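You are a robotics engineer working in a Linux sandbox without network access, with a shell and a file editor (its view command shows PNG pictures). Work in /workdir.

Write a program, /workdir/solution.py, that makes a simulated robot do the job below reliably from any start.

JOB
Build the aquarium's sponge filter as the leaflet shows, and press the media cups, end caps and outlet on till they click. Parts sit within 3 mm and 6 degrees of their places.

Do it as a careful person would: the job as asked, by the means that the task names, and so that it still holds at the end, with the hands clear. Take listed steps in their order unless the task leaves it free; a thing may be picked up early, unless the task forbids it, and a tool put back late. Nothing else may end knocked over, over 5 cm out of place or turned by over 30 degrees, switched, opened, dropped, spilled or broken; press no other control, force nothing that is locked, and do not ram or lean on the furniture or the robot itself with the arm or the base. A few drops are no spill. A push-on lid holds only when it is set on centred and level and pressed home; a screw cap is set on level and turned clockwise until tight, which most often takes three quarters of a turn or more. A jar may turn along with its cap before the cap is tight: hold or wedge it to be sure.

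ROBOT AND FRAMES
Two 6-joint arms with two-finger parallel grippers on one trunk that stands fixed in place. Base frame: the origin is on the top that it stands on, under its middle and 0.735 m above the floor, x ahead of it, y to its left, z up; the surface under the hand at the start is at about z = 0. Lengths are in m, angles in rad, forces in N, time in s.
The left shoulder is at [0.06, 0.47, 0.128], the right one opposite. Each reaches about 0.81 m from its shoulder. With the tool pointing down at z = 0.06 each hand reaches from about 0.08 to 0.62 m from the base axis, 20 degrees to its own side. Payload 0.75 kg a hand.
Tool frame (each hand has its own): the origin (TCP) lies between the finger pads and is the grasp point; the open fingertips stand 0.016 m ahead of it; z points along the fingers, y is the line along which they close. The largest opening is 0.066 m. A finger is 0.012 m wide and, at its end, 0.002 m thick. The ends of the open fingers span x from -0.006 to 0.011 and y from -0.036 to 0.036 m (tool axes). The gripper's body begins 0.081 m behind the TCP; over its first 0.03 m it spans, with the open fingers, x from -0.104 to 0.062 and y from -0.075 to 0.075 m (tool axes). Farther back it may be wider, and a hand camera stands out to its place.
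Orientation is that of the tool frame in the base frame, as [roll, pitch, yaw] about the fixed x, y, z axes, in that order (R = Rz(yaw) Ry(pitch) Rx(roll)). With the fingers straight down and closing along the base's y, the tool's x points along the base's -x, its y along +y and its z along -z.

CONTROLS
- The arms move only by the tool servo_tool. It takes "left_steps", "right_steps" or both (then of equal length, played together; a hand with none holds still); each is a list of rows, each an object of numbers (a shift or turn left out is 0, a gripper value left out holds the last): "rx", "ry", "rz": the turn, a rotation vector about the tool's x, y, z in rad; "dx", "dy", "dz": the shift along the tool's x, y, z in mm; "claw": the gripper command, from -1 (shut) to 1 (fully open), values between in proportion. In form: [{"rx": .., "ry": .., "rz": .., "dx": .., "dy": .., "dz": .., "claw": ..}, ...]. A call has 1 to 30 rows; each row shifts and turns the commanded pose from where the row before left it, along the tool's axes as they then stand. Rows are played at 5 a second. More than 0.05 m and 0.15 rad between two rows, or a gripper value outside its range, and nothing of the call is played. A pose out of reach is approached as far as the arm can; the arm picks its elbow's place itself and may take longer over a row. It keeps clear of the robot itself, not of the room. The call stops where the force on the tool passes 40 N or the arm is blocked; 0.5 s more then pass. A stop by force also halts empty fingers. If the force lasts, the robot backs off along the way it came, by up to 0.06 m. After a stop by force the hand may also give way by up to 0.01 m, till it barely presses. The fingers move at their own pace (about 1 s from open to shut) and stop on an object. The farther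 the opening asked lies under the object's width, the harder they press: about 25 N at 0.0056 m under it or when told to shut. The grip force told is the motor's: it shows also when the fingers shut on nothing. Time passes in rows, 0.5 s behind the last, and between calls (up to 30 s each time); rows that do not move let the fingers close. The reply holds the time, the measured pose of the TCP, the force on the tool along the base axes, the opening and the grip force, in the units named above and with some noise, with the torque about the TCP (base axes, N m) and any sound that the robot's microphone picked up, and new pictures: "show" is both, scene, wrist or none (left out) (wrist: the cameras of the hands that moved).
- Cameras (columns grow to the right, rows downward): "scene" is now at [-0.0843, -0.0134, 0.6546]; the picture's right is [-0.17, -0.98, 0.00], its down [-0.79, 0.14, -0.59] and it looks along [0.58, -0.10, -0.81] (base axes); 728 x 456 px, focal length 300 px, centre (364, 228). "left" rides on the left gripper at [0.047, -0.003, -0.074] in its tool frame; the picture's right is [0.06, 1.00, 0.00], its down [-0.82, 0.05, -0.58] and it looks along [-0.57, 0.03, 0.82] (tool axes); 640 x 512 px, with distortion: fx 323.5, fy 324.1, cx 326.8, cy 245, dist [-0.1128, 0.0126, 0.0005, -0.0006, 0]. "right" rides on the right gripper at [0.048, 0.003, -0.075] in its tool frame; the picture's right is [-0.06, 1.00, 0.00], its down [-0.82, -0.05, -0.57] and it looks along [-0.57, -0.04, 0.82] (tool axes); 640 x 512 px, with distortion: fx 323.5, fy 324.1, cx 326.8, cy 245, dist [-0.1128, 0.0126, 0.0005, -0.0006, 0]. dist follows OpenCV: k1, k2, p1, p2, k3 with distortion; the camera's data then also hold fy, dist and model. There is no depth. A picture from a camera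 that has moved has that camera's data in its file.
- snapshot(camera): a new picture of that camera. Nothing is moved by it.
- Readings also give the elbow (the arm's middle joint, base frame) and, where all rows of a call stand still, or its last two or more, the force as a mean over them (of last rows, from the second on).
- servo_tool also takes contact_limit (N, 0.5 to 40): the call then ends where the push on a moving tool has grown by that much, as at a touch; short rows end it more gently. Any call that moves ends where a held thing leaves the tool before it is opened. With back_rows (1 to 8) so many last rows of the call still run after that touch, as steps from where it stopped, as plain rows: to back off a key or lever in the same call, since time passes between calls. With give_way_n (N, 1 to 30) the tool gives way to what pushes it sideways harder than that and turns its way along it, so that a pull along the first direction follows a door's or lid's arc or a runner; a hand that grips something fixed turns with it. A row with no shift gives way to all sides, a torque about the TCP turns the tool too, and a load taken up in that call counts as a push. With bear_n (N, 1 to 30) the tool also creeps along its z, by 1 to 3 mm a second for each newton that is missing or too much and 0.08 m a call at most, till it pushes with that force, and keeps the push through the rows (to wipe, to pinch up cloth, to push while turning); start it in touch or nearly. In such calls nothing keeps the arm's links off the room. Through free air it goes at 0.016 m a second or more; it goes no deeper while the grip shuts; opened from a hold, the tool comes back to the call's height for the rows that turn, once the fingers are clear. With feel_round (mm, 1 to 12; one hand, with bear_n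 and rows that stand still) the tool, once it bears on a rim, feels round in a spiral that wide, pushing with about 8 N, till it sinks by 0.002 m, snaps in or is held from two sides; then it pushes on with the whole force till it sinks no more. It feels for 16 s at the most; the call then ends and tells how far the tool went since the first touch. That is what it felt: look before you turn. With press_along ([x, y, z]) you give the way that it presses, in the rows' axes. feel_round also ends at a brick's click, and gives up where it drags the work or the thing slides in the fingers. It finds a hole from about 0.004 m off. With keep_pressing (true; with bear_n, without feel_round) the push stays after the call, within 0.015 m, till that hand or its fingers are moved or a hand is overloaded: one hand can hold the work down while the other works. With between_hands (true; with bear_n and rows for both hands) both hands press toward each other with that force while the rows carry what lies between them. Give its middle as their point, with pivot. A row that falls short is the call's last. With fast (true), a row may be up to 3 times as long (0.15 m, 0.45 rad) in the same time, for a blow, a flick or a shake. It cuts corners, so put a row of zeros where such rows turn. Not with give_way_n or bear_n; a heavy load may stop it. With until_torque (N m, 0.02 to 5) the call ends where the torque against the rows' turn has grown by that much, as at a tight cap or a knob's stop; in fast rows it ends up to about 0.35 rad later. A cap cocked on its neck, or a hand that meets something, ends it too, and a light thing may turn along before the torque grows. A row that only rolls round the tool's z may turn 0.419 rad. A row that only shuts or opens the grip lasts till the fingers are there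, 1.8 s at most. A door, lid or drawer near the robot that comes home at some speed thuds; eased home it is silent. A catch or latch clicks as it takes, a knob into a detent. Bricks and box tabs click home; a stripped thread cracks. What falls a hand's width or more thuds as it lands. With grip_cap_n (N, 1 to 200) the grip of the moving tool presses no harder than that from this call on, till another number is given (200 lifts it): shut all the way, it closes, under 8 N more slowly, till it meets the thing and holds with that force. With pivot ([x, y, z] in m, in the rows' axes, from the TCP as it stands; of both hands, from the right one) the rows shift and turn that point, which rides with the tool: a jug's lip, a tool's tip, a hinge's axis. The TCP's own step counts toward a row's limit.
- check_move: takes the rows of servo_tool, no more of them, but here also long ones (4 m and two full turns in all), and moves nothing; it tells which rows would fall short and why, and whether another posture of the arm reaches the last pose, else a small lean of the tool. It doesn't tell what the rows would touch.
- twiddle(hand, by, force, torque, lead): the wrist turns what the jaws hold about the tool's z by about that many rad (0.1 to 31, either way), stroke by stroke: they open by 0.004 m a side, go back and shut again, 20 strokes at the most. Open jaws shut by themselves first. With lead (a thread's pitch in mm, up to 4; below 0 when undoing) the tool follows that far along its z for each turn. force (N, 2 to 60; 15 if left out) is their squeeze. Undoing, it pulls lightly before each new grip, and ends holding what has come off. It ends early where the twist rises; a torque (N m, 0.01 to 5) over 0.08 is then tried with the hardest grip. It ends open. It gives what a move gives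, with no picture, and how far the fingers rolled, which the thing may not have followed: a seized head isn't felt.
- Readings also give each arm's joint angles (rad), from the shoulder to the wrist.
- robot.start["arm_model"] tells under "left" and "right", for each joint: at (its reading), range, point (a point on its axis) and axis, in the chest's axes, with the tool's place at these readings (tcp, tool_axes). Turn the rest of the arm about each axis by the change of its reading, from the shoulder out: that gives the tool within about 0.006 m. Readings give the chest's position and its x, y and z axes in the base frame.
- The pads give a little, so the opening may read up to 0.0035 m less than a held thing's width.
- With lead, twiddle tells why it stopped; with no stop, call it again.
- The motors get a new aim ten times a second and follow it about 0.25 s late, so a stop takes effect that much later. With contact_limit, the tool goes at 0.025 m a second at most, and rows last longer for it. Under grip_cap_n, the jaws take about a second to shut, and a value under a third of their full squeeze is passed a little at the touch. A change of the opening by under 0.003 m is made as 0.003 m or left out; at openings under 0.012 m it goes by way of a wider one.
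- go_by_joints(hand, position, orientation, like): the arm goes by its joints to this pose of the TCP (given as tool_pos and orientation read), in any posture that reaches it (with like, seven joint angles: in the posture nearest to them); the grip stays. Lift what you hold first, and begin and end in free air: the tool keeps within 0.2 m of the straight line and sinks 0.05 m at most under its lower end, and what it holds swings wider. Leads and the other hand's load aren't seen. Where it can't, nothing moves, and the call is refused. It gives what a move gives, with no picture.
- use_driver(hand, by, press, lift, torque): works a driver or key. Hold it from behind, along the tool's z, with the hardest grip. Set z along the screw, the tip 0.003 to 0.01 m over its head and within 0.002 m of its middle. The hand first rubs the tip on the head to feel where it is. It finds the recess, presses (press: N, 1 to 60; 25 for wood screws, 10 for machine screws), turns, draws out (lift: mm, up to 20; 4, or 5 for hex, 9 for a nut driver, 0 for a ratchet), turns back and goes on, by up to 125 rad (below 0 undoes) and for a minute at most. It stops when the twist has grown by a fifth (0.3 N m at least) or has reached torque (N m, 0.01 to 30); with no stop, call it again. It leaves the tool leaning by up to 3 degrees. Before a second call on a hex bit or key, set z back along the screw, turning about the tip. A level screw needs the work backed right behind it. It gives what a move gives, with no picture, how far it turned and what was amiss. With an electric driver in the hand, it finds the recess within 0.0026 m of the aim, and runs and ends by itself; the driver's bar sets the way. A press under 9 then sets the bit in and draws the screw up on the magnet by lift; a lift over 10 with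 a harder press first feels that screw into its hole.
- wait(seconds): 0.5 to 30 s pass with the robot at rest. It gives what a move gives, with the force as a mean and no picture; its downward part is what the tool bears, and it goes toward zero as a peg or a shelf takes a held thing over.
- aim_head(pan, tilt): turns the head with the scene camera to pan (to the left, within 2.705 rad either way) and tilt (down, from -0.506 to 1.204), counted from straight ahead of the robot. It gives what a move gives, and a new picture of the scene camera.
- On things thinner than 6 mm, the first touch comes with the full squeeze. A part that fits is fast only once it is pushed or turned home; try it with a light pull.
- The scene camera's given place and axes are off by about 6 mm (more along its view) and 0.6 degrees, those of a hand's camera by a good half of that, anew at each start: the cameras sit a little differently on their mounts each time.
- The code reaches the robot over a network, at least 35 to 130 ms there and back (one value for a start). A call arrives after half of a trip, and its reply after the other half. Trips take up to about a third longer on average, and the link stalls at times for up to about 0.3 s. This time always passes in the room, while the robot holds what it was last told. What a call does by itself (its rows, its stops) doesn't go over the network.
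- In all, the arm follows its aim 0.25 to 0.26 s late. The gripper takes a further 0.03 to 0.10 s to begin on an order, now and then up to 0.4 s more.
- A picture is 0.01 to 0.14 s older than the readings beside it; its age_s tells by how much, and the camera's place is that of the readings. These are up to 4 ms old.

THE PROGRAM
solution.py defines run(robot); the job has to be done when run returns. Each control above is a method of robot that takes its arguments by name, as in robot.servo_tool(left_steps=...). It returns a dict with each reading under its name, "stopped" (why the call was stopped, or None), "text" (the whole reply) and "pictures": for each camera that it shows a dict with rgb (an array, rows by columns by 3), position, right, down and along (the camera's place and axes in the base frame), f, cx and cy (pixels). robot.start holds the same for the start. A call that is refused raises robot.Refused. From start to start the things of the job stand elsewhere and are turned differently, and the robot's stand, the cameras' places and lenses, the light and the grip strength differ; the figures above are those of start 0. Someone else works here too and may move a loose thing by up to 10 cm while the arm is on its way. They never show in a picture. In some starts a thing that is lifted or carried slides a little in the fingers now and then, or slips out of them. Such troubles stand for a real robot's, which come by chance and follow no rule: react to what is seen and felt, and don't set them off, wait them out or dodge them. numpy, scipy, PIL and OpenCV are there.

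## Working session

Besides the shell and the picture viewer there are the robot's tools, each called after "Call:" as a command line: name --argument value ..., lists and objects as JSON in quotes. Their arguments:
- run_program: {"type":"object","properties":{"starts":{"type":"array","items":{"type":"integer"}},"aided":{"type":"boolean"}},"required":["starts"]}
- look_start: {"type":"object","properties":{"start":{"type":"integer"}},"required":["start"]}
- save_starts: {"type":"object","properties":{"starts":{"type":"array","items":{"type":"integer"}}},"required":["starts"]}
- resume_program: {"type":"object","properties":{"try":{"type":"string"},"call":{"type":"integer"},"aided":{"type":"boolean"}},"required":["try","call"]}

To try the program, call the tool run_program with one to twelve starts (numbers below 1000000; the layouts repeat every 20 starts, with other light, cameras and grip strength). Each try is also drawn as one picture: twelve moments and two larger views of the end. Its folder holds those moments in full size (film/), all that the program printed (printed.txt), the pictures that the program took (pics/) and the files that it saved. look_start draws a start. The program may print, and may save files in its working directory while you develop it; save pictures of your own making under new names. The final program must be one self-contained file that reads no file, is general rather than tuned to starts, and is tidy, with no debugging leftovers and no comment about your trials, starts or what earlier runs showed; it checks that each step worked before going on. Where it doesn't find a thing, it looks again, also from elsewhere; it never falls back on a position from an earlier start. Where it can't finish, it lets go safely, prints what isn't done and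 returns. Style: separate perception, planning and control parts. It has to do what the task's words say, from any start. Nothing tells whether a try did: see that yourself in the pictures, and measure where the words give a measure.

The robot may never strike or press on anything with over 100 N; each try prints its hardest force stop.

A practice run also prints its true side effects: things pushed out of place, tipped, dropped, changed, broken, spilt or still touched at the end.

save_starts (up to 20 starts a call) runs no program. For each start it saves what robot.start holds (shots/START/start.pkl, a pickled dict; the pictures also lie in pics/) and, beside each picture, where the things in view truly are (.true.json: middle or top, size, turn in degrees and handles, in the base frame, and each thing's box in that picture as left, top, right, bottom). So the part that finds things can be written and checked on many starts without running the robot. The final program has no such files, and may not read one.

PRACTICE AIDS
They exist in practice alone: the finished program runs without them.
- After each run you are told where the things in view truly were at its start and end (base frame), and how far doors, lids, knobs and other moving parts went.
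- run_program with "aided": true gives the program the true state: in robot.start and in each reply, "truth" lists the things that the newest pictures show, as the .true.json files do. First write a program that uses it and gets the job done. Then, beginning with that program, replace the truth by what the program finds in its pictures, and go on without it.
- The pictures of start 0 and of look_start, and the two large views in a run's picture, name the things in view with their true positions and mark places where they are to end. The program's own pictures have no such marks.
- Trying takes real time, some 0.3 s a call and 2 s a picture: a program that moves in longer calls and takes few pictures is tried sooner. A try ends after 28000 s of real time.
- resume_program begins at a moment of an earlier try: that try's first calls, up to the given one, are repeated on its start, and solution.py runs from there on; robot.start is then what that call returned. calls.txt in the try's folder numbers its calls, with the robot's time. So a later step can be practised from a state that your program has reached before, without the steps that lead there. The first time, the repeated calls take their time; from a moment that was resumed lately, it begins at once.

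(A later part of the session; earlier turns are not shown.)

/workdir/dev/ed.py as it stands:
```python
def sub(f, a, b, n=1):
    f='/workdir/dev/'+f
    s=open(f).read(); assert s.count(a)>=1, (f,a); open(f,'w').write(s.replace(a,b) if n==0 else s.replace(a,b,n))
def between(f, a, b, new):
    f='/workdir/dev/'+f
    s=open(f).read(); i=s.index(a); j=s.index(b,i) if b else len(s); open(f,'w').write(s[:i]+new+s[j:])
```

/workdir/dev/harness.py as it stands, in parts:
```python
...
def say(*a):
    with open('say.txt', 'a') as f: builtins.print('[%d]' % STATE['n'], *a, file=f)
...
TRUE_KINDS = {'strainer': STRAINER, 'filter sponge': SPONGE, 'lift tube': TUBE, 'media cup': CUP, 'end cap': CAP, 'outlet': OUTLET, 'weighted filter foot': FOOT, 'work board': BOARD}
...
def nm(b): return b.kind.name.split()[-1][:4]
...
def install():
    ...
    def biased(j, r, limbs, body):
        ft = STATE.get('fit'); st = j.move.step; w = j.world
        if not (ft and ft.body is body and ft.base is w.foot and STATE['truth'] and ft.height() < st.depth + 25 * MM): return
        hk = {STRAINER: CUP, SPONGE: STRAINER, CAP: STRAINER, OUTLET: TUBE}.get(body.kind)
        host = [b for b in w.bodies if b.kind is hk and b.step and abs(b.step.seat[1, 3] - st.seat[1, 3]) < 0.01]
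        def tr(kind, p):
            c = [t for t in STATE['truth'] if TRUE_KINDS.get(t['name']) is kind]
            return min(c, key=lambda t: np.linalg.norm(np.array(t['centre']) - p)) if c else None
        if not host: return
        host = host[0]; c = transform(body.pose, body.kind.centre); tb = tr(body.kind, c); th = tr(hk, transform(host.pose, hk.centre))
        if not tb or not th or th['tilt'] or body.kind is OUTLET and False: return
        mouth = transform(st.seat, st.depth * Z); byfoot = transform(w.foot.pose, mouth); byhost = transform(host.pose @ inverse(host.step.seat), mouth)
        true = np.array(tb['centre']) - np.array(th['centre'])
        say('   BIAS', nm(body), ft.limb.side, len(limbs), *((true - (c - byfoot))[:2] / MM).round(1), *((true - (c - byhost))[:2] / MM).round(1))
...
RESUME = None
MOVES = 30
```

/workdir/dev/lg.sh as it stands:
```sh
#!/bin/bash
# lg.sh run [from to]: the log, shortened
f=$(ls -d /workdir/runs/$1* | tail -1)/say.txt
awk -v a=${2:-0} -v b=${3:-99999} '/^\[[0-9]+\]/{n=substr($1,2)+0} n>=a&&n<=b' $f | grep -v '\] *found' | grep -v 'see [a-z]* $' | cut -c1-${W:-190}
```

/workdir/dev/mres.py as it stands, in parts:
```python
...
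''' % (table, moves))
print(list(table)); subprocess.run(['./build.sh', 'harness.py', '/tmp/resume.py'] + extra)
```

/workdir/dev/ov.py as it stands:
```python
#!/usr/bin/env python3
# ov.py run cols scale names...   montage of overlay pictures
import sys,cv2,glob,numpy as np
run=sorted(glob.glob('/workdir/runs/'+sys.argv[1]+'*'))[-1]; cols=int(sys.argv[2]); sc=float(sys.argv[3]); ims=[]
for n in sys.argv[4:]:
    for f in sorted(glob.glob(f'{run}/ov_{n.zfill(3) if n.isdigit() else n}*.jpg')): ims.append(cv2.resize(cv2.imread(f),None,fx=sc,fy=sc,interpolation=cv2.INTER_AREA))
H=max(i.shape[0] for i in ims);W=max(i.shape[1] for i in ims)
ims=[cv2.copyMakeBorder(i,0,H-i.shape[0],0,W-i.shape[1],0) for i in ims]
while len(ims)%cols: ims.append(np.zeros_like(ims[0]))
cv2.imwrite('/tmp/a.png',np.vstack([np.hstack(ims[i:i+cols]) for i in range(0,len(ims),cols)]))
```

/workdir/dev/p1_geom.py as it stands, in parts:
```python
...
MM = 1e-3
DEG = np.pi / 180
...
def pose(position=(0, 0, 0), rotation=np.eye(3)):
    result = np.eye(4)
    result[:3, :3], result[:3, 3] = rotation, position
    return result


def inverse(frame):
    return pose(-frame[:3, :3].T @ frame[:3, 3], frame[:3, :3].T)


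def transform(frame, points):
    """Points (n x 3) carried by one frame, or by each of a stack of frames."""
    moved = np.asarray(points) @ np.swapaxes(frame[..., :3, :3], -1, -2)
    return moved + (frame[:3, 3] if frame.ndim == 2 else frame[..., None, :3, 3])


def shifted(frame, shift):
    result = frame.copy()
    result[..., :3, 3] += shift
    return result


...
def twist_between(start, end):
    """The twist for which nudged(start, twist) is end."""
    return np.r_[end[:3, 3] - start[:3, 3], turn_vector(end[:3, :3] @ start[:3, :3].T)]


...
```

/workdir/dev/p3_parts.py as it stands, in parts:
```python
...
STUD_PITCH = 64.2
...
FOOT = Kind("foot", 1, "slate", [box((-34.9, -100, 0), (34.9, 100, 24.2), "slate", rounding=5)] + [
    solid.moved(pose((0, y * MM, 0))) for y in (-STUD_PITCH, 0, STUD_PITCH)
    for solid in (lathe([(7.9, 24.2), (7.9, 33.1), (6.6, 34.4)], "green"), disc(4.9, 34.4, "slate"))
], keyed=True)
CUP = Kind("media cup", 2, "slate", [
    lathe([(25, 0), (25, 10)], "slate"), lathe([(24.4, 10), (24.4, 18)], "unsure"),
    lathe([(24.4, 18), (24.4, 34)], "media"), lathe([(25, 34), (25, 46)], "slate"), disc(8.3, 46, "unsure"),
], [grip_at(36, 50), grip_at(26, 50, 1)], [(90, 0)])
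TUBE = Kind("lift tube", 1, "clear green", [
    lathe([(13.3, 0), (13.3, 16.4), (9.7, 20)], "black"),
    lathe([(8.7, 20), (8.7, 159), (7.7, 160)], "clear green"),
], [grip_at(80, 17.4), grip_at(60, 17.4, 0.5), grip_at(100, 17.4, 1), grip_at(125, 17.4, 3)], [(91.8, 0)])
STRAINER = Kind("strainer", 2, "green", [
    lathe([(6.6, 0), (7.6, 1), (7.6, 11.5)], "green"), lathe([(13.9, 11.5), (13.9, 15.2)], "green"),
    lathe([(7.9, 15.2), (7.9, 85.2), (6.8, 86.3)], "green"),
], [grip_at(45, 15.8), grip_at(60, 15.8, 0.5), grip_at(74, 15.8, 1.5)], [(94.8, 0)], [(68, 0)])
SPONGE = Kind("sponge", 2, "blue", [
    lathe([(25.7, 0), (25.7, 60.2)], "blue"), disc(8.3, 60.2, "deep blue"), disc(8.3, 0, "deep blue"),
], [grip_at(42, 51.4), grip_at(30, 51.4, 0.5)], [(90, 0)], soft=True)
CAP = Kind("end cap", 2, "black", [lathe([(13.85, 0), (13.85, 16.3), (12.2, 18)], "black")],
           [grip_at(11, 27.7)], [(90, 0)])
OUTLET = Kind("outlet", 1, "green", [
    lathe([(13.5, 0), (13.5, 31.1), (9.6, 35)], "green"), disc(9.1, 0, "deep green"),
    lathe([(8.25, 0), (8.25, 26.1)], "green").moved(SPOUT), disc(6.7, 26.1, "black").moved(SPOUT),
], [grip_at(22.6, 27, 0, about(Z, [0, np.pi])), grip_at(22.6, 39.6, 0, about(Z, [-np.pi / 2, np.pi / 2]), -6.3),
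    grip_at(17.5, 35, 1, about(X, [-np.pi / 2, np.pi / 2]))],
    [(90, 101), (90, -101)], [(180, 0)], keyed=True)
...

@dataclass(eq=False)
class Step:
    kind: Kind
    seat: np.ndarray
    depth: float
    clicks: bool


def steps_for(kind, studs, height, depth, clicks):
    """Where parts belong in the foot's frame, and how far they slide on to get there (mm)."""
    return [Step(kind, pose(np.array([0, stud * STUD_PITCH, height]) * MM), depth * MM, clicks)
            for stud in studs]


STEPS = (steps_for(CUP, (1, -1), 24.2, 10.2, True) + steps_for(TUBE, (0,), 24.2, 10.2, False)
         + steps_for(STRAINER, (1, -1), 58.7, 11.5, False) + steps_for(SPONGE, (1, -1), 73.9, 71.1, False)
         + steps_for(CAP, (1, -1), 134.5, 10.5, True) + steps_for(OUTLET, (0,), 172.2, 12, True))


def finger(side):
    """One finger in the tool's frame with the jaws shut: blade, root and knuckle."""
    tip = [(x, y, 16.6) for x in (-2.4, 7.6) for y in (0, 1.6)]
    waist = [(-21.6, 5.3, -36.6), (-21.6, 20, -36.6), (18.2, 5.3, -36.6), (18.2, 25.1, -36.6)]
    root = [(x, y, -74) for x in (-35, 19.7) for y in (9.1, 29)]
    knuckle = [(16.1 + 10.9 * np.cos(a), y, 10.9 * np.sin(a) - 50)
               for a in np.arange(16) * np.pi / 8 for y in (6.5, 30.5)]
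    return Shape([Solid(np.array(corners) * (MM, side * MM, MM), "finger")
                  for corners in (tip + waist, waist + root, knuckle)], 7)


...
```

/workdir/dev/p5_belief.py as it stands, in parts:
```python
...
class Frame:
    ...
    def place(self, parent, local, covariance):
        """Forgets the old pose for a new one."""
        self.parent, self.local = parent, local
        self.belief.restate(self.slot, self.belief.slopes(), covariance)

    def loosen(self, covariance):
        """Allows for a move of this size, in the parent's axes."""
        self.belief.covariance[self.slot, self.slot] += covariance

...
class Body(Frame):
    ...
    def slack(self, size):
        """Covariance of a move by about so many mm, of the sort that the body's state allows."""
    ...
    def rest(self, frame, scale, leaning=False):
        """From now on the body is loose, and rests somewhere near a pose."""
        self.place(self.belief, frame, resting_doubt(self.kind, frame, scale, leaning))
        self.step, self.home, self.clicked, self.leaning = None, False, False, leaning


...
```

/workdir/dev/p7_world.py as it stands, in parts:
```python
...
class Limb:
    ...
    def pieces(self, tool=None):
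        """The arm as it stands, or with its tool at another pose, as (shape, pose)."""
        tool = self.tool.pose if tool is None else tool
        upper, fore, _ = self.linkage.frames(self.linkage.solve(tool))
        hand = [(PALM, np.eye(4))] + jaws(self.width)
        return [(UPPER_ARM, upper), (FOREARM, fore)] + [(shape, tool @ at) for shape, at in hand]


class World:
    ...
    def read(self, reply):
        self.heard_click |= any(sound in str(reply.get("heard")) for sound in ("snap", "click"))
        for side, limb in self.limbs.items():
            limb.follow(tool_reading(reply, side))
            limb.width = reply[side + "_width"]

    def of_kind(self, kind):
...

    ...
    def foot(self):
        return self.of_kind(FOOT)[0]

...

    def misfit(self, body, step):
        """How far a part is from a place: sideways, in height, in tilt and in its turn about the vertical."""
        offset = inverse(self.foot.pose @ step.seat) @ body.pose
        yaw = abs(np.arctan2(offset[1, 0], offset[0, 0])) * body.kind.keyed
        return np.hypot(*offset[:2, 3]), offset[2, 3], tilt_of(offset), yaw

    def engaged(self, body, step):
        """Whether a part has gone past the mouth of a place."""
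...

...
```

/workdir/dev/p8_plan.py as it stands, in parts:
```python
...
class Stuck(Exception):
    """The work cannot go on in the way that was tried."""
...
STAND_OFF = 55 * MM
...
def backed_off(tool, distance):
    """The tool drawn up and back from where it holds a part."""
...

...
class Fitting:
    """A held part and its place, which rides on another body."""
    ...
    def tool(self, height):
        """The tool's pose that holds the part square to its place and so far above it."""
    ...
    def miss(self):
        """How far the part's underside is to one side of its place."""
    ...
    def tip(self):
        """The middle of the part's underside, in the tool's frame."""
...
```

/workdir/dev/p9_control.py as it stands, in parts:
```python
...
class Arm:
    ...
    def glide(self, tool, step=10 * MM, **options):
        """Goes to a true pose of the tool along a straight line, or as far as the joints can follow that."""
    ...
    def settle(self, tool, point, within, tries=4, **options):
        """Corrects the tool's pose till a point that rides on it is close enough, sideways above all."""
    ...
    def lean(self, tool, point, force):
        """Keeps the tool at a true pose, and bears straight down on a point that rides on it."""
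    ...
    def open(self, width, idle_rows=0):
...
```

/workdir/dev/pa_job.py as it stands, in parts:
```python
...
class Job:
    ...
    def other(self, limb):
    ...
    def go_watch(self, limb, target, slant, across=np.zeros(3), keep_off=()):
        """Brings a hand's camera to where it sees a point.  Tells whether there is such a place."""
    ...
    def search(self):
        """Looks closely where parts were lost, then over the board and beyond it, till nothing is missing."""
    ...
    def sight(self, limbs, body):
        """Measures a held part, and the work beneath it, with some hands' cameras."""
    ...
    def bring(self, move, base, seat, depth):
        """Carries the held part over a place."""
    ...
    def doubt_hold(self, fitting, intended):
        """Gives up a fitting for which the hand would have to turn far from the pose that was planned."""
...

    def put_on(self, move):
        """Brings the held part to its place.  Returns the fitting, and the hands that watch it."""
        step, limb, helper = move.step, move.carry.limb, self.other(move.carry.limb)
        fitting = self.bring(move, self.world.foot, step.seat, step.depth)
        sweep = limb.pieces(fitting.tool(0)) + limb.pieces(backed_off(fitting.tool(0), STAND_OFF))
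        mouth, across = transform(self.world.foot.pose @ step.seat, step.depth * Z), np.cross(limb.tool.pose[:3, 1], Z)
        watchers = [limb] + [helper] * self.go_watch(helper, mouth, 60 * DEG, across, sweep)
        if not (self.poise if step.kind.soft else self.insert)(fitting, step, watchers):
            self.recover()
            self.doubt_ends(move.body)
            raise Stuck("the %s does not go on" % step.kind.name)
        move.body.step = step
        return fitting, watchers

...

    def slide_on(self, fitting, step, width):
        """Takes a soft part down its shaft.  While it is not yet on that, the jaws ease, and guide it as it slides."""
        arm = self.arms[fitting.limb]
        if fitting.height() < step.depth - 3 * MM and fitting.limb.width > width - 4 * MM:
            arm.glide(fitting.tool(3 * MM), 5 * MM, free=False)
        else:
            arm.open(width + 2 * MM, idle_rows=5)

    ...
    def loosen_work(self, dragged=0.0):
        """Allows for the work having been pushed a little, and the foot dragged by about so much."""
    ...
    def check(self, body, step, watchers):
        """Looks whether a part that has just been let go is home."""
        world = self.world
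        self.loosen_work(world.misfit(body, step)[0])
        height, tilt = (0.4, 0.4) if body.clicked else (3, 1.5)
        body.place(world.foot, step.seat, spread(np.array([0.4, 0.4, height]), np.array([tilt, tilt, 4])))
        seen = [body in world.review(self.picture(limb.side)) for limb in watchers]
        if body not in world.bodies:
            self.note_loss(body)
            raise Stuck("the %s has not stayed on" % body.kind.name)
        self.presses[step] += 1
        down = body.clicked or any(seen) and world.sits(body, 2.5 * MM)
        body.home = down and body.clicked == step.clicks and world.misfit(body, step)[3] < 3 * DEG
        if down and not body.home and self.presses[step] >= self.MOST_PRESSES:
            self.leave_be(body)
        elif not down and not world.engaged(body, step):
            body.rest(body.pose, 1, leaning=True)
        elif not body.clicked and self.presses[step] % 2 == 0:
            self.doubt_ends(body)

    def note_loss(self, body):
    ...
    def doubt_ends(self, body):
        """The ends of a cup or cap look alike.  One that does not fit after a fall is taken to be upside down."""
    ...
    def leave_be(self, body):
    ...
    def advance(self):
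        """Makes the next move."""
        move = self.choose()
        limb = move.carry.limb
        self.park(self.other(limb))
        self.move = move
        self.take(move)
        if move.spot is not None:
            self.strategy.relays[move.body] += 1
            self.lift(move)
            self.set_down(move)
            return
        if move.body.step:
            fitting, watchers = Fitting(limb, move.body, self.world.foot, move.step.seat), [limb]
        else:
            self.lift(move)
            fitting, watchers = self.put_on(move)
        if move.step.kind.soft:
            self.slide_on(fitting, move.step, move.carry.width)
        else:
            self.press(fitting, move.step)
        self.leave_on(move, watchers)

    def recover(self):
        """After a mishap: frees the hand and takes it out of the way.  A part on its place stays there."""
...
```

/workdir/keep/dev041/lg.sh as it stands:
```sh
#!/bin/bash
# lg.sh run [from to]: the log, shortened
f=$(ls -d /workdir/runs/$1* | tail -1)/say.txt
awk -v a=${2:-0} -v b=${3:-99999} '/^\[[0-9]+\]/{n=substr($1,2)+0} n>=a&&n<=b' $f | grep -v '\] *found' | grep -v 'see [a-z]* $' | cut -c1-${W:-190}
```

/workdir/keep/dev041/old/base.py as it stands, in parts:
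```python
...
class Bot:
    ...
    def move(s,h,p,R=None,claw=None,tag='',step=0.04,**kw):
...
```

```bash
cd /workdir/dev; grep "TAKE\|CHECK\|TROUBLE\|ROUND" /workdir/runs/042_start231/say.txt | cut -c1-170 | sed -n '18,62p'
```

```text
[211] CHECK spon click False home True [-0.4  0.1  1.  -0.8 -0.4  0. ] sponge [338, 51, 113] t0; sponge [324, -341, 39] t0; foot [338, -12, 26] t0
[211] ROUND open 4 t 526.6 cpu 141 worst h,t [1.6 0.9]
[217] TAKE spon right cost 0.2 slants 30 30 w 51  [ 325. -341.   39.] t0 sponge [338, 51, 113] t0; sponge [324, -341, 39] t0
[247] CHECK spon click False home True [-0.4  0.2  1.7 -0.   0.2  0. ] sponge [338, 51, 113] t0; sponge [338, -76, 113] t0; foot [338, -12, 26] t0
[247] ROUND open 3 t 596.5 cpu 153 worst h,t [5.6 1.2]
[251] TROUBLE the lift tube has been pushed out of its seat
[253] TAKE tube left cost 1.6 slants 30 29 w 17 in place [340. -13. 116.] t0 tube [338, -12, 113] t0
[266] CHECK tube click False home False [ 0.  -0.   4.  -0.5  0.1  0. ] tube [338, -13, 113] t0; foot [338, -12, 26] t0
[266] ROUND open 4 t 653.0 cpu 166 worst h,t [1.5 0.6]
[272] TAKE tube left cost 1.6 slants 30 29 w 17 in place [339. -13. 114.] t0 tube [338, -13, 113] t0
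[285] CHECK tube click False home False [ 0.1 -0.2  3.6 -0.4  0.1  0. ] tube [338, -13, 113] t0; foot [338, -12, 26] t0
[285] ROUND open 4 t 708.7 cpu 181 worst h,t [1.5 0.4]
[291] TAKE tube right cost 1.6 slants 29 30 w 17 in place [339. -12. 115.] t0 tube [338, -13, 113] t0
[304] CHECK tube click False home False [-0.1 -0.   3.9 -0.4 -0.   0. ] tube [338, -12, 113] t0; foot [338, -12, 26] t0
[304] ROUND open 4 t 766.0 cpu 197 worst h,t [1.6 0.7]
[309] TAKE tube left cost 1.7 slants 30 29 w 17 in place [339. -12. 115.] t0 tube [338, -12, 113] t0
[322] CHECK tube click False home False [-0.2 -0.2  3.6 -0.4  0.1  0. ] tube [338, -13, 113] t0; foot [338, -12, 26] t0
[322] ROUND open 4 t 816.8 cpu 212 worst h,t [1.5 0.8]
[328] TAKE tube right cost 1.7 slants 29 29 w 17 in place [339. -12. 115.] t0 tube [338, -13, 113] t0
[341] CHECK tube click False home False [-0.2  0.1  3.9 -0.4 -0.1  0. ] tube [337, -12, 113] t0; foot [338, -12, 26] t0
[341] ROUND open 4 t 876.6 cpu 229 worst h,t [1.5 0.8]
[347] TAKE tube right cost 1.7 slants 29 29 w 17 in place [339. -12. 115.] t0 tube [337, -12, 113] t0
[360] CHECK tube click False home False [-0.1  0.2  3.9 -0.4 -0.1  0. ] tube [337, -12, 113] t0; foot [338, -12, 26] t0
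[360] ROUND open 4 t 933.6 cpu 244 worst h,t [1.6 0.9]
[366] TAKE tube right cost 1.7 slants 29 29 w 17 in place [339. -12. 115.] t0 tube [337, -12, 113] t0
[379] CHECK tube click False home False [ 0.1  0.2  3.9 -0.4 -0.1  0. ] tube [338, -12, 113] t0; foot [338, -12, 26] t0
[379] ROUND open 4 t 990.9 cpu 260 worst h,t [1.6 0.9]
[384] TAKE tube left cost 1.7 slants 30 30 w 17 in place [340. -12. 114.] t0 tube [338, -12, 113] t0
[397] CHECK tube click False home False [-0.3  0.2  3.5 -0.3  0.   0. ] tube [338, -12, 113] t0; foot [338, -12, 26] t0
[397] ROUND open 4 t 1040.9 cpu 275 worst h,t [1.6 1. ]
[403] TAKE tube left cost 1.7 slants 29 29 w 17 in place [339. -12. 115.] t0 tube [338, -12, 113] t0
[416] CHECK tube click False home False [-0.  -0.3  3.7 -0.3  0.2  0. ] tube [338, -13, 113] t0; foot [338, -12, 26] t0
[416] ROUND open 4 t 1098.4 cpu 291 worst h,t [1.6 0.5]
[422] TAKE tube right cost 1.7 slants 29 30 w 17 in place [339. -12. 115.] t0 tube [338, -13, 113] t0
[436] CHECK tube click False home False [-0.1 -0.2  3.9 -0.3 -0.1  0. ] tube [338, -13, 113] t0; foot [338, -12, 26] t0
[436] ROUND open 4 t 1157.4 cpu 306 worst h,t [1.7 0.7]
[441] TAKE tube left cost 1.7 slants 30 30 w 17 in place [339. -12. 115.] t0 tube [338, -13, 113] t0
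[453] CHECK tube click False home False [-0.3 -0.2  3.6 -0.3 -0.   0. ] tube [338, -13, 113] t0; foot [338, -12, 26] t0
[453] ROUND open 4 t 1207.1 cpu 322 worst h,t [1.6 0.7]
[459] TAKE tube right cost 1.7 slants 29 29 w 17 in place [339. -12. 115.] t0 tube [338, -13, 113] t0
[472] CHECK tube click False home False [-0.1 -0.3  3.8 -0.3 -0.1  0. ] tube [338, -13, 113] t0; foot [338, -12, 26] t0
[472] ROUND open 4 t 1266.7 cpu 339 worst h,t [1.6 0.9]
[478] TAKE tube right cost 1.7 slants 29 29 w 17 in place [339. -12. 114.] t0 tube [338, -13, 113] t0
[491] CHECK tube click False home False [-0.1  0.3  4.  -0.3 -0.1  0. ] tube [338, -12, 113] t0; foot [338, -12, 26] t0
[491] ROUND open 4 t 1323.0 cpu 354 worst h,t [1.6 0.9]
```

```bash
cd /workdir/dev; cat > /tmp/bias.py <<'E'
import glob, re, sys, numpy as np
np.set_printoptions(precision=2, suppress=True)
R = {}
for d in sorted(glob.glob('/workdir/runs/%s_*' % sys.argv[1])):
    for l in open(d + '/say.txt'):
        if 'BIAS' in l:
            p = l.split(); R.setdefault((p[2], p[4]), []).append(list(map(float, p[5:9])))
for k, v in sorted(R.items()):
    v = np.array(v); a, b = np.hypot(*v[:, :2].T), np.hypot(*v[:, 2:].T)
    print(k, len(v), 'mean', v.mean(0), 'sd', v.std(0), 'foot p50/p90/max', np.percentile(a, [50, 90, 100]), 'host', np.percentile(b, [50, 90, 100]))
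for d in sorted(glob.glob('/workdir/runs/%s_*' % sys.argv[1])):
    L = open(d + '/say.txt').read().split('\n')
    for i, l in enumerate(L):
        if '  slide ' in l:
            k = max(j for j in range(i) if 'TAKE' in L[j]); n = sum('sight' in x for x in L[k:i])
            v = np.array(re.search(r'slide [\d.]+ \[([^]]*)\]', l).group(1).split(), float)
            c = {nm: [np.array(x.split(','), float) for x in re.findall(nm + r' \[([^]]*)\]', l)] for nm in ('sponge', 'strainer')}
            s = max(c['sponge'], key=lambda p: p[2]); r = min(c['strainer'], key=lambda p: np.linalg.norm(p - s))
            after = [np.array(x.split(','), float) for x in re.findall(r'sponge \[([^]]*)\]', L[i + 1])]
            print(d[-3:], l.split()[0], 'w', l.split()[2], 'sights', n, v[:3], 'true', s - r - [0, 0, 73], '->', L[i + 1].split()[2], min(after, key=lambda p: np.linalg.norm((p - r)[:2]))[2] if after else L[i+1][:60])
E
python3 /tmp/bias.py 042
```

```text
('cap', '2') 60 mean [ 0.94 -0.02  0.17 -0.02] sd [0.61 0.7  0.5  0.45] foot p50/p90/max [1.21 1.85 2.34] host [0.58 1.06 1.4 ]
('outl', '2') 21 mean [ 0.9   0.06  0.49 -0.49] sd [0.61 0.46 0.58 0.44] foot p50/p90/max [1.04 1.63 2.09] host [1.   1.51 1.75]
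('spon', '2') 80 mean [1.22 0.09 0.35 0.09] sd [0.66 0.81 0.48 0.66] foot p50/p90/max [1.46 2.2  3.  ] host [0.79 1.36 2.36]
('stra', '2') 61 mean [ 1.04 -0.35  0.24 -0.28] sd [1.04 0.94 0.77 0.9 ] foot p50/p90/max [1.56 2.52 3.64] host [1.04 1.91 2.83]
220 [243] w 44.8 sights 4 [ 0.1  0.7 71.7] true [ 1.  1. -1.] -> 53.8 113.0
220 [288] w 44.8 sights 4 [-0.7  0.4 72. ] true [ 1.  0. -1.] -> 53.8 113.0
221 [212] w 45.8 sights 3 [-0.3 -1.2 73.6] true [ 2. -1.  1.] -> 53.9 113.0
221 [248] w 40.9 sights 4 [ 0.9  0.1 73.2] true [3. 0. 1.] -> 53.9 113.0
222 [263] w 46.8 sights 4 [-0.8  0.2 73.1] true [-1.  1.  1.] -> 54.0 113.0
222 [297] w 42.7 sights 3 [-0.1  0.6 75.2] true [ 1. -1.  2.] -> 53.8 113.0
223 [280] w 41.2 sights 3 [-1.3 -0.1 74.6] true [1. 1. 1.] -> 53.3 113.0
223 [313] w 47.1 sights 3 [-0.6 -0.7 72. ] true [0. 0. 0.] -> 53.0 113.0
224 [225] w 47.6 sights 3 [-1.2  0.4 73.6] true [0. 1. 1.] -> 53.6 113.0
224 [261] w 45.6 sights 3 [-0.3  0.3 72.5] true [0. 0. 0.] -> 53.6 113.0
225 [220] w 47.5 sights 3 [ 0.3  0.2 71.3] true [ 1.  0. -1.] -> 53.5 113.0
225 [254] w 45.8 sights 3 [-0.3  1.  73.8] true [1. 0. 1.] -> 53.8 113.0
226 [213] w 44.5 sights 4 [-0.2 -0.2 72.5] true [1. 1. 0.] -> 53.5 113.0
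226 [249] w 46.2 sights 4 [-0.9 -1.  72.4] true [ 0. -1.  0.] -> 53.2 113.0
227 [229] w 45.2 sights 4 [-0.9  0.8 72.3] true [1. 1. 0.] -> 53.6 113.0
227 [273] w 43.3 sights 4 [-0.6  1.4 74.1] true [2. 0. 2.] -> 53.6 113.0
228 [222] w 41.6 sights 4 [-1.9 -0.6 73.8] true [1. 1. 0.] -> 53.6 113.0
228 [256] w 44.1 sights 3 [-0.7  1.1 72. ] true [1. 1. 0.] -> 52.8 113.0
229 [225] w 43.3 sights 3 [-0.3 -0.3 73.1] true [0. 1. 1.] -> 53.4 113.0
229 [260] w 45.7 sights 3 [ 0.2  1.  73.4] true [1. 0. 1.] -> 53.7 113.0
230 [202] w 44.6 sights 3 [-0.5 -1.1 72.3] true [2. 0. 0.] -> 53.6 113.0
230 [233] w 44.3 sights 3 [ 0.1  0.1 71.3] true [ 1.  1. -1.] -> 53.3 113.0
231 [205] w 44.8 sights 3 [ 0.   0.8 73.6] true [1. 1. 1.] -> 53.7 113.0
231 [241] w 44.8 sights 4 [-0.9 -0.3 72.7] true [ 0. -2.  0.] -> 52.9 113.0
```

```bash
cd /workdir/dev; W=200 ./lg.sh 042_start231 225 266 | grep "see\|CHECK\|ROUND" | cut -c1-170; grep "ROUND" /workdir/runs/042_start231/say.txt | head -9 | cut -c1-80; python3 ov.py 042_start231 2 0.8 246 247 250 266
```

```text
[226]   see right spon:0.94/349/1.9
[230]   see right spon:0.92/351/3.3 tube:0.93/92/2.9 cup:0.94/12/1.8 spon:0.86/61/3.3
[231]   see left spon:0.72/197/3.4 spon:0.82/124/4.2 tube:0.81/179/5.1 stra:0.95/126/1.1 cup:1.00/51/1.2 stra:0.97/37/0.5
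[233]   see right spon:0.92/349/5.9 tube:0.90/86/2.4 cup:0.92/16/2.4 spon:0.85/60/1.8
[234]   see left spon:0.77/197/3.7 spon:0.83/130/3.4 tube:0.81/182/3.3 stra:0.92/108/0.6 cup:1.00/50/0.6 stra:0.99/38/0.4
[237]   see right spon:0.93/350/1.5 tube:0.90/83/2.6 cup:0.85/17/2.3 spon:0.87/54/1.7
[238]   see left spon:0.82/126/2.8 spon:0.78/196/4.7 tube:0.82/184/2.8 stra:0.93/92/0.8 cup:1.00/50/0.8 stra:0.96/35/0.5
[240]   see right spon:0.92/350/1.7 tube:0.90/82/2.7 cup:0.85/18/1.1 spon:0.89/53/1.7
[241]   see left spon:0.83/127/2.6 spon:0.79/196/3.9 tube:0.82/184/2.7 stra:0.92/95/0.8 cup:1.00/50/0.6 stra:0.97/36/0.4
[247] CHECK spon click False home True [-0.4  0.2  1.7 -0.   0.2  0. ] sponge [338, 51, 113] t0; sponge [338, -76, 113] t0; foot [338, -12, 26] t0
[247] ROUND open 3 t 596.5 cpu 153 worst h,t [5.6 1.2]
[253]   see left tube:0.87/262/5.8
[266] CHECK tube click False home False [ 0.  -0.   4.  -0.5  0.1  0. ] tube [338, -13, 113] t0; foot [338, -12, 26] t0
[266] ROUND open 4 t 653.0 cpu 166 worst h,t [1.5 0.6]
[12] ROUND open 10 t 43.4 cpu 22 worst h,t [0 0]
[41] ROUND open 9 t 110.9 cpu 45 worst h,t [0 0]
[73] ROUND open 8 t 195.6 cpu 69 worst h,t [0 0]
[104] ROUND open 7 t 272.9 cpu 90 worst h,t [0.5 0.8]
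[141] ROUND open 6 t 373.8 cpu 110 worst h,t [0.7 0.5]
[178] ROUND open 5 t 458.5 cpu 128 worst h,t [1.  0.5]
[211] ROUND open 4 t 526.6 cpu 141 worst h,t [1.6 0.9]
[247] ROUND open 3 t 596.5 cpu 153 worst h,t [5.6 1.2]
[266] ROUND open 4 t 653.0 cpu 166 worst h,t [1.5 0.6]
```

View /tmp/a.png

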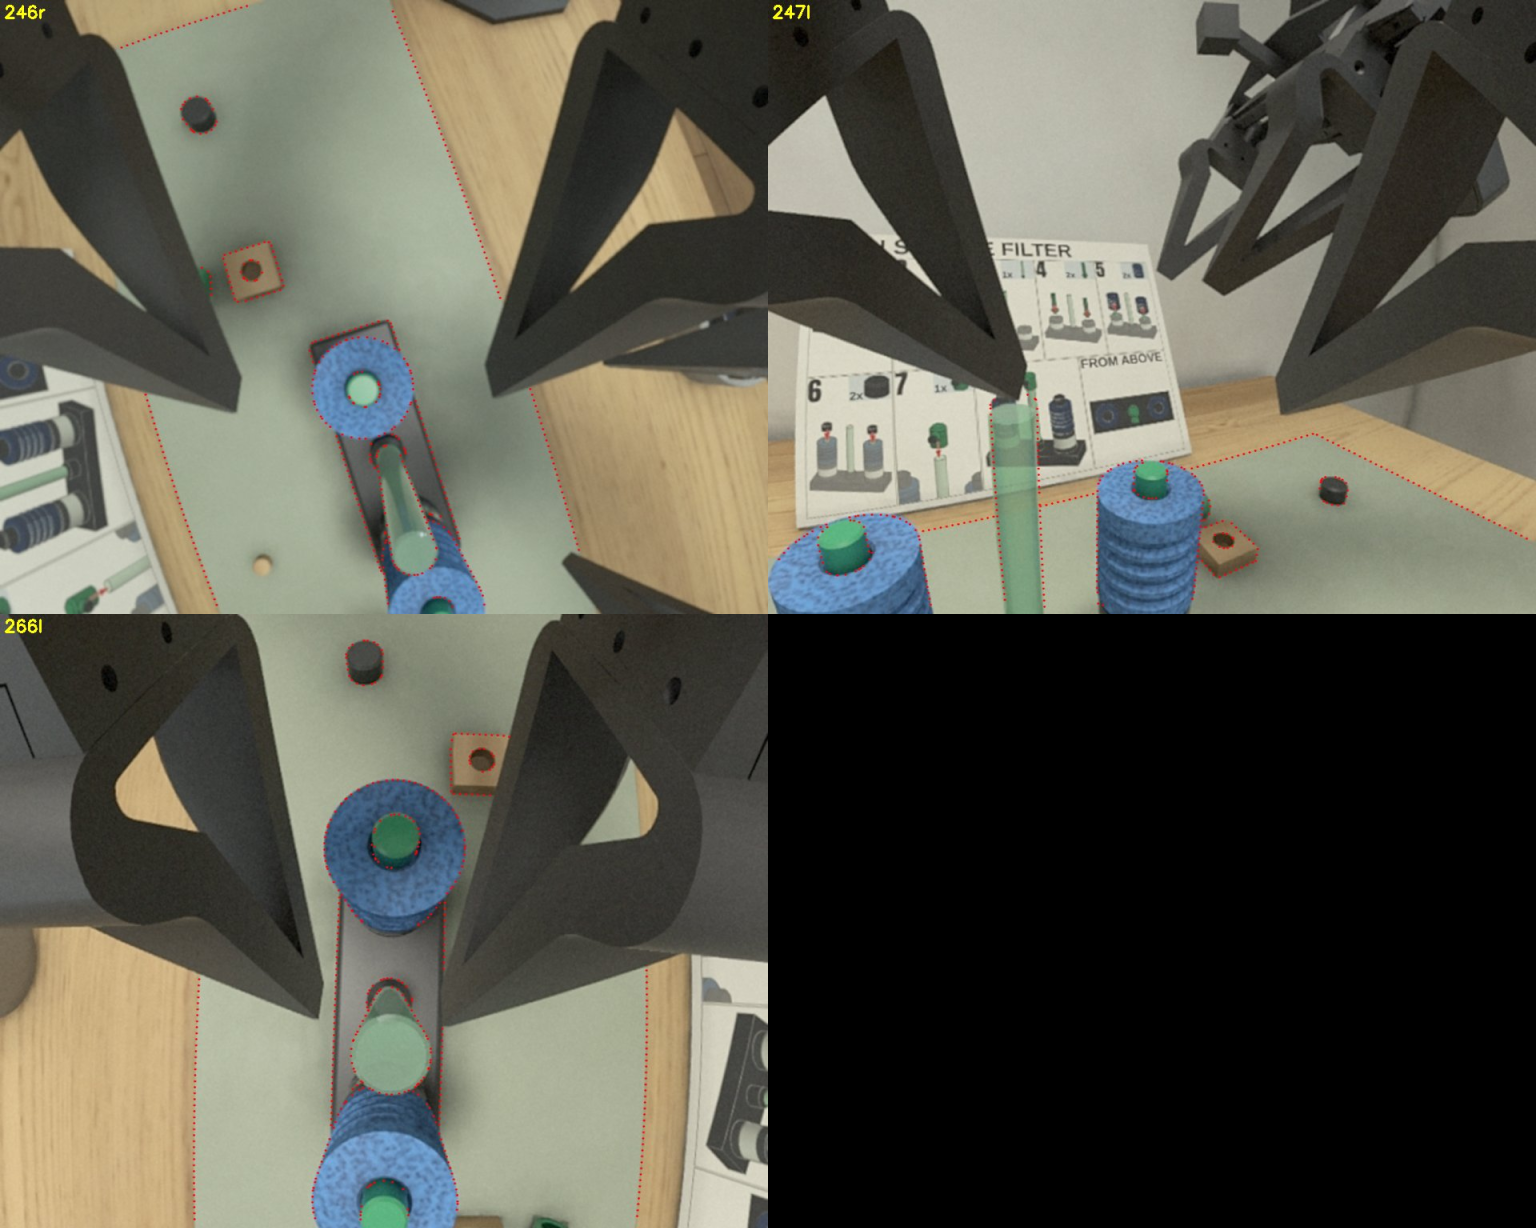

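```bash
cd /workdir/dev; cat > /tmp/tries.py <<'E'
import glob, re, sys, collections
R = collections.defaultdict(list)
for d in sorted(glob.glob('/workdir/runs/%s_*' % sys.argv[1])):
    L = open(d + '/say.txt').read().split('\n'); cur = None
    for i, l in enumerate(L):
        if 'TAKE' in l: cur = [l.split()[2], 1, 'relay' in l or 'in place' in l]
        elif cur and 'lean 4' in l and 'glide' in L[i + 1]: cur[1] += 1
        elif cur and ('CHECK' in l or 'TROUBLE' in l):
            if not cur[2]: R[cur[0]].append(cur[1])
            cur = None
for k, v in R.items(): print(k, len(v), sorted(collections.Counter(v).items()))
E
python3 /tmp/tries.py 042; python3 /tmp/tries.py 032; W=130 ./lg.sh 042_start223 | grep -B60 "does not go on" | grep "sight\|lean\|BIAS" | cut -c1-110 | tail -22; W=170 ./lg.sh 042_start222 | grep -B5 "not where"
```

```text
cup 24 [(1, 23), (2, 1)]
tube 12 [(1, 11), (2, 1)]
stra 25 [(1, 23), (2, 1), (7, 1)]
spon 24 [(1, 24)]
cap 22 [(1, 17), (2, 2), (3, 3)]
outl 11 [(1, 10), (2, 1)]
cup 26 [(1, 26)]
tube 12 [(1, 11), (3, 1)]
stra 24 [(1, 22), (2, 1), (4, 1)]
spon 27 [(1, 27)]
cap 23 [(1, 20), (3, 1), (5, 1), (7, 1)]
outl 11 [(1, 11)]
[142]      lean 4 [-0.9 -0.  10.3 -0.1  0.   0. ] F [-5.6, 4.2, 6.7] w 0.0146 33.0
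[145]    sight 2 [ 2.3  0.1 22.9 -0.1 -0.7  0. ] sd [0.3 0.6 0.3 0.4 0.2 1. ] strainer [342, 151, 133] t1; str
[145]    BIAS stra left 2 2.3 -0.1 0.4 -0.1
[148]    sight 2 [-0.2 -0.2 22.   0.2 -0.2  0. ] sd [0.3 0.5 0.3 0.4 0.2 0.8] strainer [339, 151, 132] t2; str
[148]    BIAS stra left 2 1.6 -0.2 -0.3 -0.1
[151]      lean 4 [-0.3  0.2 10.2  0.   0.6  0. ] F [-3.0, 3.5, 8.6] w 0.0146 33.2
[154]    sight 2 [-3.   0.2 24.9 -0.2  0.3  0. ] sd [0.3 0.6 0.3 0.4 0.2 1. ] strainer [339, 151, 135] t2; str
[154]    BIAS stra left 2 1.8 -0.9 -0.1 -0.9
[157]    sight 2 [ 0.5 -0.5 24.8 -0.4  0.1  0. ] sd [0.3 0.5 0.3 0.4 0.2 0.9] strainer [343, 150, 135] t2; str
[157]    BIAS stra left 2 2.4 -0.9 0.5 -0.8
[160]      lean 4 [ 0.6 -1.7 11.8 -0.2  0.5  0. ] F [-3.5, 2.9, 6.8] w 0.0146 33.3
[163]    sight 2 [ 0.8  0.7 23.6  0.1 -0.   0. ] sd [0.3 0.6 0.3 0.4 0.2 1. ] strainer [342, 150, 133] t2; str
[163]    BIAS stra left 2 2.2 -0.7 0.4 -0.6
[166]    sight 2 [ 0.1 -0.5 22.9  0.1  0.   0. ] sd [0.3 0.5 0.3 0.4 0.2 0.8] strainer [341, 149, 133] t2; str
[166]    BIAS stra left 2 1.9 -0.5 0.1 -0.3
[169]      lean 4 [ 0.2 -0.3 11.7 -0.3  0.3  0. ] F [-8.1, 5.1, 7.0] w 0.0146 32.7
[172]    sight 2 [ 0.2 -2.3 22.8 -0.2 -0.4  0. ] sd [0.3 0.6 0.3 0.5 0.2 1. ] strainer [341, 149, 133] t2; str
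[172]    BIAS stra left 2 2.0 -1.2 0.2 -0.9
[175]    sight 2 [-0.6 -0.1 22.3  0.2 -0.4  0. ] sd [0.3 0.5 0.3 0.4 0.2 0.8] strainer [341, 152, 132] t2; str
[175]    BIAS stra left 2 2.5 -0.3 0.7 -0.0
[178]      lean 4 [-1.3 -0.2 10.2 -0.   0.3  0. ] F [-0.1, 0.8, 8.3] w 0.0146 32.9
[186]      lean 0 [-1.5 -0.5 -0.8  0.   0.1  0. ] F [-3.1, 1.9, -0.4] w 0.0146 33.2
[12]    refute right sponge False 2515 misfit 0.17 share 0.83 [ 402. -257.   39.] sponge [360, 354, 39] t0; sponge [398, -252, 39] t0
[12] ROUND open 10 t 44.1 cpu 23 worst h,t [0 0]
[16] TAKE outl right cost 1.5 slants 22 18 w 35 relay [418. -87.  20.] t91 outlet [414, -82, 21] t90
[18]   see right tube:0.79/241/4.1
[18]    new outl [420. -99.  21.] t89 0.55/0.72  outlet [414, -82, 21] t90
[18] TROUBLE the outlet is not where it was
[18] RECOVER outlet [414, -82, 21] t90
[20] ROUND open 10 t 95.8 cpu 55 worst h,t [0 0]
[25] TAKE outl left cost 3.4 slants 28 29 w 35 relay [420. -99.  21.] t89 outlet [414, -82, 21] t90
[27]   see left outl:0.66/126/4.0
[27]    new outl [419. -86.  21.] t89 0.68/0.81  outlet [414, -82, 21] t90
[27] TROUBLE the outlet is not where it was
```

```bash
cd /workdir/dev; cat > /tmp/e.py <<'E'
from ed import *
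between('p3_parts.py', '@dataclass(eq=False)\nclass Step:', 'def finger(side):', '''@dataclass(eq=False)
class Step:
    kind: Kind
    bearer: Kind
    seat: np.ndarray
    depth: float
    clicks: bool

    def mouth(self):
        """Where the part's underside meets the part that bears it, in the foot's frame."""
        return transform(self.seat, self.depth * Z)


def steps_for(kind, bearer, studs, height, depth, clicks=False):
    """Where parts belong in the foot's frame, and how far they slide on to get there (mm)."""
    return [Step(kind, bearer, pose(np.array([0, stud * STUD_PITCH, height]) * MM), depth * MM, clicks)
            for stud in studs]


STEPS = [*steps_for(CUP, FOOT, (1, -1), 24.2, 10.2, clicks=True),
         *steps_for(TUBE, FOOT, (0,), 24.2, 10.2),
         *steps_for(STRAINER, CUP, (1, -1), 58.7, 11.5),
         *steps_for(SPONGE, STRAINER, (1, -1), 73.9, 71.1),
         *steps_for(CAP, STRAINER, (1, -1), 134.5, 10.5, clicks=True),
         *steps_for(OUTLET, TUBE, (0,), 172.2, 12, clicks=True)]


''')
sub('p7_world.py', '''    def misfit(self, body, step):''', '''    def seat_for(self, step):
        """A step's place in the foot's frame, moved sideways to where the part that bears it is seen to end."""
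        for body in self.of_kind(step.bearer):
            if body.step and body.step.seat[1, 3] == step.seat[1, 3]:
                aside = transform(body.local @ inverse(body.step.seat), step.mouth()) - step.mouth()
                return shifted(step.seat, np.clip(aside, -3 * MM, 3 * MM) * (1, 1, 0))
        return step.seat

    def misfit(self, body, step):''')
between('pa_job.py', '    def put_on(self, move):', '    def slide_on(self', '''    def post_watch(self, fitting, step):
        """Brings the free hand's camera to the side of a place.  Returns the hands that see the place."""
        limb, helper = fitting.limb, self.other(fitting.limb)
        sweep = limb.pieces(fitting.tool(0)) + limb.pieces(backed_off(fitting.tool(0), STAND_OFF))
        mouth, across = transform(self.world.foot.pose, step.mouth()), np.cross(limb.tool.pose[:3, 1], Z)
        return [limb] + [helper] * self.go_watch(helper, mouth, 60 * DEG, across, sweep)

    def put_on(self, move):
        """Brings the held part to its place.  Returns the fitting, and the hands that watch it."""
        step = move.step
        fitting = self.bring(move, self.world.foot, step.seat, step.depth)
        watchers = self.post_watch(fitting, step)
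        if not (self.poise if step.kind.soft else self.insert)(fitting, step, watchers):
            self.recover()
            self.doubt_ends(move.body)
            raise Stuck("the %s does not go on" % step.kind.name)
        move.body.step = step
        return fitting, watchers

    def aim(self, fitting, step, watchers, aside=np.zeros(3)):
        """Looks at a held part and its place.  Tells whether that has changed little in where the hand has to be."""
        before = fitting.tool(0)
        if not self.sight(watchers, fitting.body):
            raise Stuck("the foot is not where it was")
        fitting.seat = shifted(self.world.seat_for(step), aside)
        self.doubt_hold(fitting, fitting.planned)
        change = twist_between(before, fitting.tool(0))
        return np.linalg.norm(change[:3]) < 3 * MM and np.linalg.norm(change[3:]) < 3 * DEG

    def line_up(self, fitting, step, watchers, aside=np.zeros(3)):
        """Brings the part square over the mouth of its place, till looking again changes little."""
        for height in (11 * MM, 6 * MM, 6 * MM, 6 * MM):
            steady = self.aim(fitting, step, watchers, aside)
            self.arms[fitting.limb].settle(fitting.tool(step.depth + height), fitting.tip(), 1.3 * MM)
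            if steady and height < 10 * MM:
                return
            fitting.body.loosen(fitting.body.slack(0.4))

    def insert(self, fitting, step, watchers):
        """Lowers a hard part past the mouth of its place, if need be a little aside.  Tells whether it went in."""
        arm, inside = self.arms[fitting.limb], step.depth - 3.5 * MM
        for aside in self.TRIES:
            self.line_up(fitting, step, watchers, aside)
            arm.glide(fitting.tool(step.depth - 7 * MM), 2.5 * MM, free=False)
            if fitting.height() > inside:
                arm.lean(fitting.tool(fitting.height()), fitting.tip(), 4)
            if fitting.height() <= inside:
                return True
            arm.glide(fitting.tool(step.depth + 12 * MM))
            self.loosen_work()
            fitting.body.loosen(fitting.body.slack(1))
        return False

    def poise(self, fitting, step, watchers):
        """Holds a soft part close over its shaft, to which its squashed bore is shut.  Tells whether it is centred."""
        self.line_up(fitting, step, watchers)
        for within in np.linspace(1.2, 2.4, 7) * MM:
            self.arms[fitting.limb].settle(fitting.tool(step.depth + 2 * MM), fitting.tip(), 0.75 * within)
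            fitting.body.loosen(fitting.body.slack(0.3))
            self.aim(fitting, step, watchers)
            if fitting.miss() < within and fitting.height() < step.depth + 5 * MM:
                return True
        return False

''')
sub('pa_job.py', '''            fitting, watchers = Fitting(limb, move.body, self.world.foot, move.step.seat), [limb]
''', '''            fitting = Fitting(limb, move.body, self.world.foot, move.step.seat)
            watchers = self.post_watch(fitting, move.step)
''')
sub('pa_job.py', '''        if down and not body.home and self.presses[step] >= self.MOST_PRESSES:
            self.leave_be(body)
        elif not down and not world.engaged(body, step):
            body.rest(body.pose, 1, leaning=True)
''', '''        if not down and not world.engaged(body, step):
            body.rest(body.pose, 1, leaning=True)
        elif not body.home and self.presses[step] >= self.MOST_PRESSES:
            self.leave_be(body)
''')
sub('harness.py', '''        host = [b for b in w.bodies if b.kind is hk''', '''        if hk is None:
            c = transform(body.pose, body.kind.centre); tb = [t for t in STATE['truth'] if TRUE_KINDS.get(t['name']) is body.kind]; tf = [t for t in STATE['truth'] if TRUE_KINDS.get(t['name']) is FOOT]
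            if tb and tf:
                tb = min(tb, key=lambda t: np.linalg.norm(np.array(t['centre']) - c)); d = (np.array(tb['centre']) - tf[0]['centre']) - (c - w.foot.pose[:3, 3])
                say('   BIAS', nm(body), ft.limb.side, len(limbs), *(d[:2] / MM).round(1), *(d[:2] / MM).round(1))
            return
        host = [b for b in w.bodies if b.kind is hk''')
sub('harness.py', "MOVES = 30", "MOVES = 40")
E
PYTHONPATH=. python3 /tmp/e.py; sed -n '/    def check(self/,/    def note_loss/p' pa_job.py; sed -n '/def observe/,$p' p7_world.py
```

```text
    def check(self, body, step, watchers):
        """Looks whether a part that has just been let go is home."""
        world = self.world
        self.loosen_work(world.misfit(body, step)[0])
        height, tilt = (0.4, 0.4) if body.clicked else (3, 1.5)
        body.place(world.foot, step.seat, spread(np.array([0.4, 0.4, height]), np.array([tilt, tilt, 4])))
        seen = [body in world.review(self.picture(limb.side)) for limb in watchers]
        if body not in world.bodies:
            self.note_loss(body)
            raise Stuck("the %s has not stayed on" % body.kind.name)
        self.presses[step] += 1
        down = body.clicked or any(seen) and world.sits(body, 2.5 * MM)
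        body.home = down and body.clicked == step.clicks and world.misfit(body, step)[3] < 3 * DEG
        if not down and not world.engaged(body, step):
            body.rest(body.pose, 1, leaning=True)
        elif not body.home and self.presses[step] >= self.MOST_PRESSES:
            self.leave_be(body)
        elif not body.clicked and self.presses[step] % 2 == 0:
            self.doubt_ends(body)

    def note_loss(self, body):
    def observe(self, picture, bodies):
        """Matches each of the bodies that is in view, the plainest first."""
        camera, matches = self.camera_of(picture), {}
        for body in sorted(bodies, key=lambda body: -self.plainness(picture, camera, body)):
            if self.plainness(picture, camera, body) > 0:
                shape, others = self.shape_of(body), self.scenery(camera, [body])
                matches[body] = self.match(picture, camera, body, shape, others)
                for size in self.SLACKS:
                    if not self.fast(body) and self.contradicts(picture, body, matches[body]):
                        match = self.match(picture, camera, body, shape, others, body.slack(size))
                        matches[body] = match if match.good else matches[body]
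        return matches

    def in_plain_view(self, picture, body, match):
        """Whether enough of a body should show to tell that it is not there."""
        framed = picture.frames(body.kind, body.seen_from(self.camera_of(picture))[0])
        return match.count >= self.PLAIN_VIEW * (1 if framed else 5)

    def contradicts(self, picture, body, match):
        return not match.good and self.in_plain_view(picture, body, match)

    @staticmethod
    def plainness(picture, camera, body):
        """How large a body shows, against how far off it may be in the picture."""
        points = transform(body.seen_from(camera)[0], body.kind.points[::3])
        pixels = picture.project(points)
        pixels = pixels[picture.inside(pixels) & (points[:, 2] > 0.02)]
        if len(pixels) < 4:
            return 0.0
        doubt = np.sqrt(np.trace(body.doubt_from(camera)[:3, :3])) / np.linalg.norm(points, axis=1).mean()
        return np.sqrt(np.ptp(pixels, axis=0).prod()) / (2 + doubt * picture.focal[0])

    def review(self, picture, afresh=(), margin=0.0):
        """Matches everything in view, and looks anew for what is missing or not where it was.

        The bodies in `afresh` are looked for anew in any case.  The search goes as far as
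        `margin` beyond the board.  Returns the bodies that were seen.
        """
        matches = self.observe(picture, self.bodies)
        camera, seen = self.camera_of(picture), {body for body, match in matches.items() if match.good}
        # A missing part may be what hides a fitted one, so these are doubted only when nothing is missing.
        fitted = [body for body in self.bodies if body.step and not self.fast(body) and not self.missing()]
        doubted = [body for body in self.loose(FOOT, *PARTS) + fitted
                   if body in matches and (body in afresh or body not in seen)
                   and matches[body].count >= self.PLAIN_VIEW and picture.frames(body.kind, body.seen_from(camera)[0])]
        if not doubted and not self.missing():
            return seen
        riders = [body for body in self.bodies if body.parent in doubted]
        finder = Finder(picture, camera.pose, self.scenery(camera, doubted + riders), self.level)
        doubted = [body for body in doubted if body not in riders]
        gone = [body for body in doubted if body not in seen and finder.refutes(body.kind, body.pose)]
        for body in doubted:
            if body.step and body not in gone:
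                finder.accept(body.kind, body.pose)
        self.bodies = [body for body in self.bodies if body.kind is FOOT or body not in gone]
        doubted = [body for body in doubted if body in self.bodies and not body.step]
        known = [Sighting(body.kind, None, body.leaning, body.pose, matches[body].quality,
                          *finder.gain(body.kind, body.pose)) for body in doubted if body in seen]
        seats = [(step.kind, self.foot.pose @ step.seat @ pose(height * Z)) for step in self.vacancies()
                 for height in np.arange(0, step.depth + 3 * MM, 10 * MM)]

        def region(spots):
            if self.of_kind(BOARD):
                return self.over(self.of_kind(BOARD)[0], spots, margin + 10 * MM)
            return (np.abs(spots[:, :2] - WORK_PLACE) < (0.25, 0.4)).all(1)

        for sighting in finder.find(self.missing() + Counter(body.kind for body in doubted), region, known, seats):
            offsets = {body: np.linalg.norm((body.pose - sighting.frame)[:3, 3])
                       for body in doubted if body.kind is sighting.kind}
            body = min(offsets, key=offsets.get, default=None)
            if body and self.missing()[body.kind] and offsets[body] > 3 * body.kind.reach:
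                body = None
            doubted = [other for other in doubted if other is not body]
            if sighting.rest is not None:
                seen.add(self._take_in(picture, camera, sighting, inverse(finder.view) @ sighting.frame, body))
        return seen

    def _take_in(self, picture, camera, sighting, seen, body):
        """Puts a body, a new one if none is given, where it was sighted."""
        kind, rest, leaning, frame = sighting[:4]
        if kind in (FOOT, BOARD) and frame[0, 0] < 0:
            rest, frame, seen = (each @ about(Z, np.pi) for each in (rest, frame, seen))
        if body and body.ends_told and frame[:3, 2] @ body.pose[:3, 2] < 0:
            rest, frame, seen = (each @ kind.end_over_end for each in (rest, frame, seen))
        if body is None:
            body = Body(kind, self.belief, self.belief, frame, np.eye(6))
            self.bodies.append(body)
        leaning = leaning or kind in PARTS and transform(rest, kind.points)[:, 2].min() > 2 * BOARD_TOP
        body.rest(frame if leaning else rest, 10, leaning)
        along_view = block_diag(0.02 ** 2 * np.outer(seen[:3, 3], seen[:3, 3]), np.zeros((3, 3)))
        body.measure(camera, seen, np.eye(6), spread(1.5 + 10 * kind.reach, 3) + along_view)
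        self.observe(picture, [body])
        for step in self.vacancies():
            if self.engaged(body, step):
                body.attach(self.foot)
                body.step = step
                body.home = kind.soft and self.sits(body, 3.5 * MM)
        return body
```

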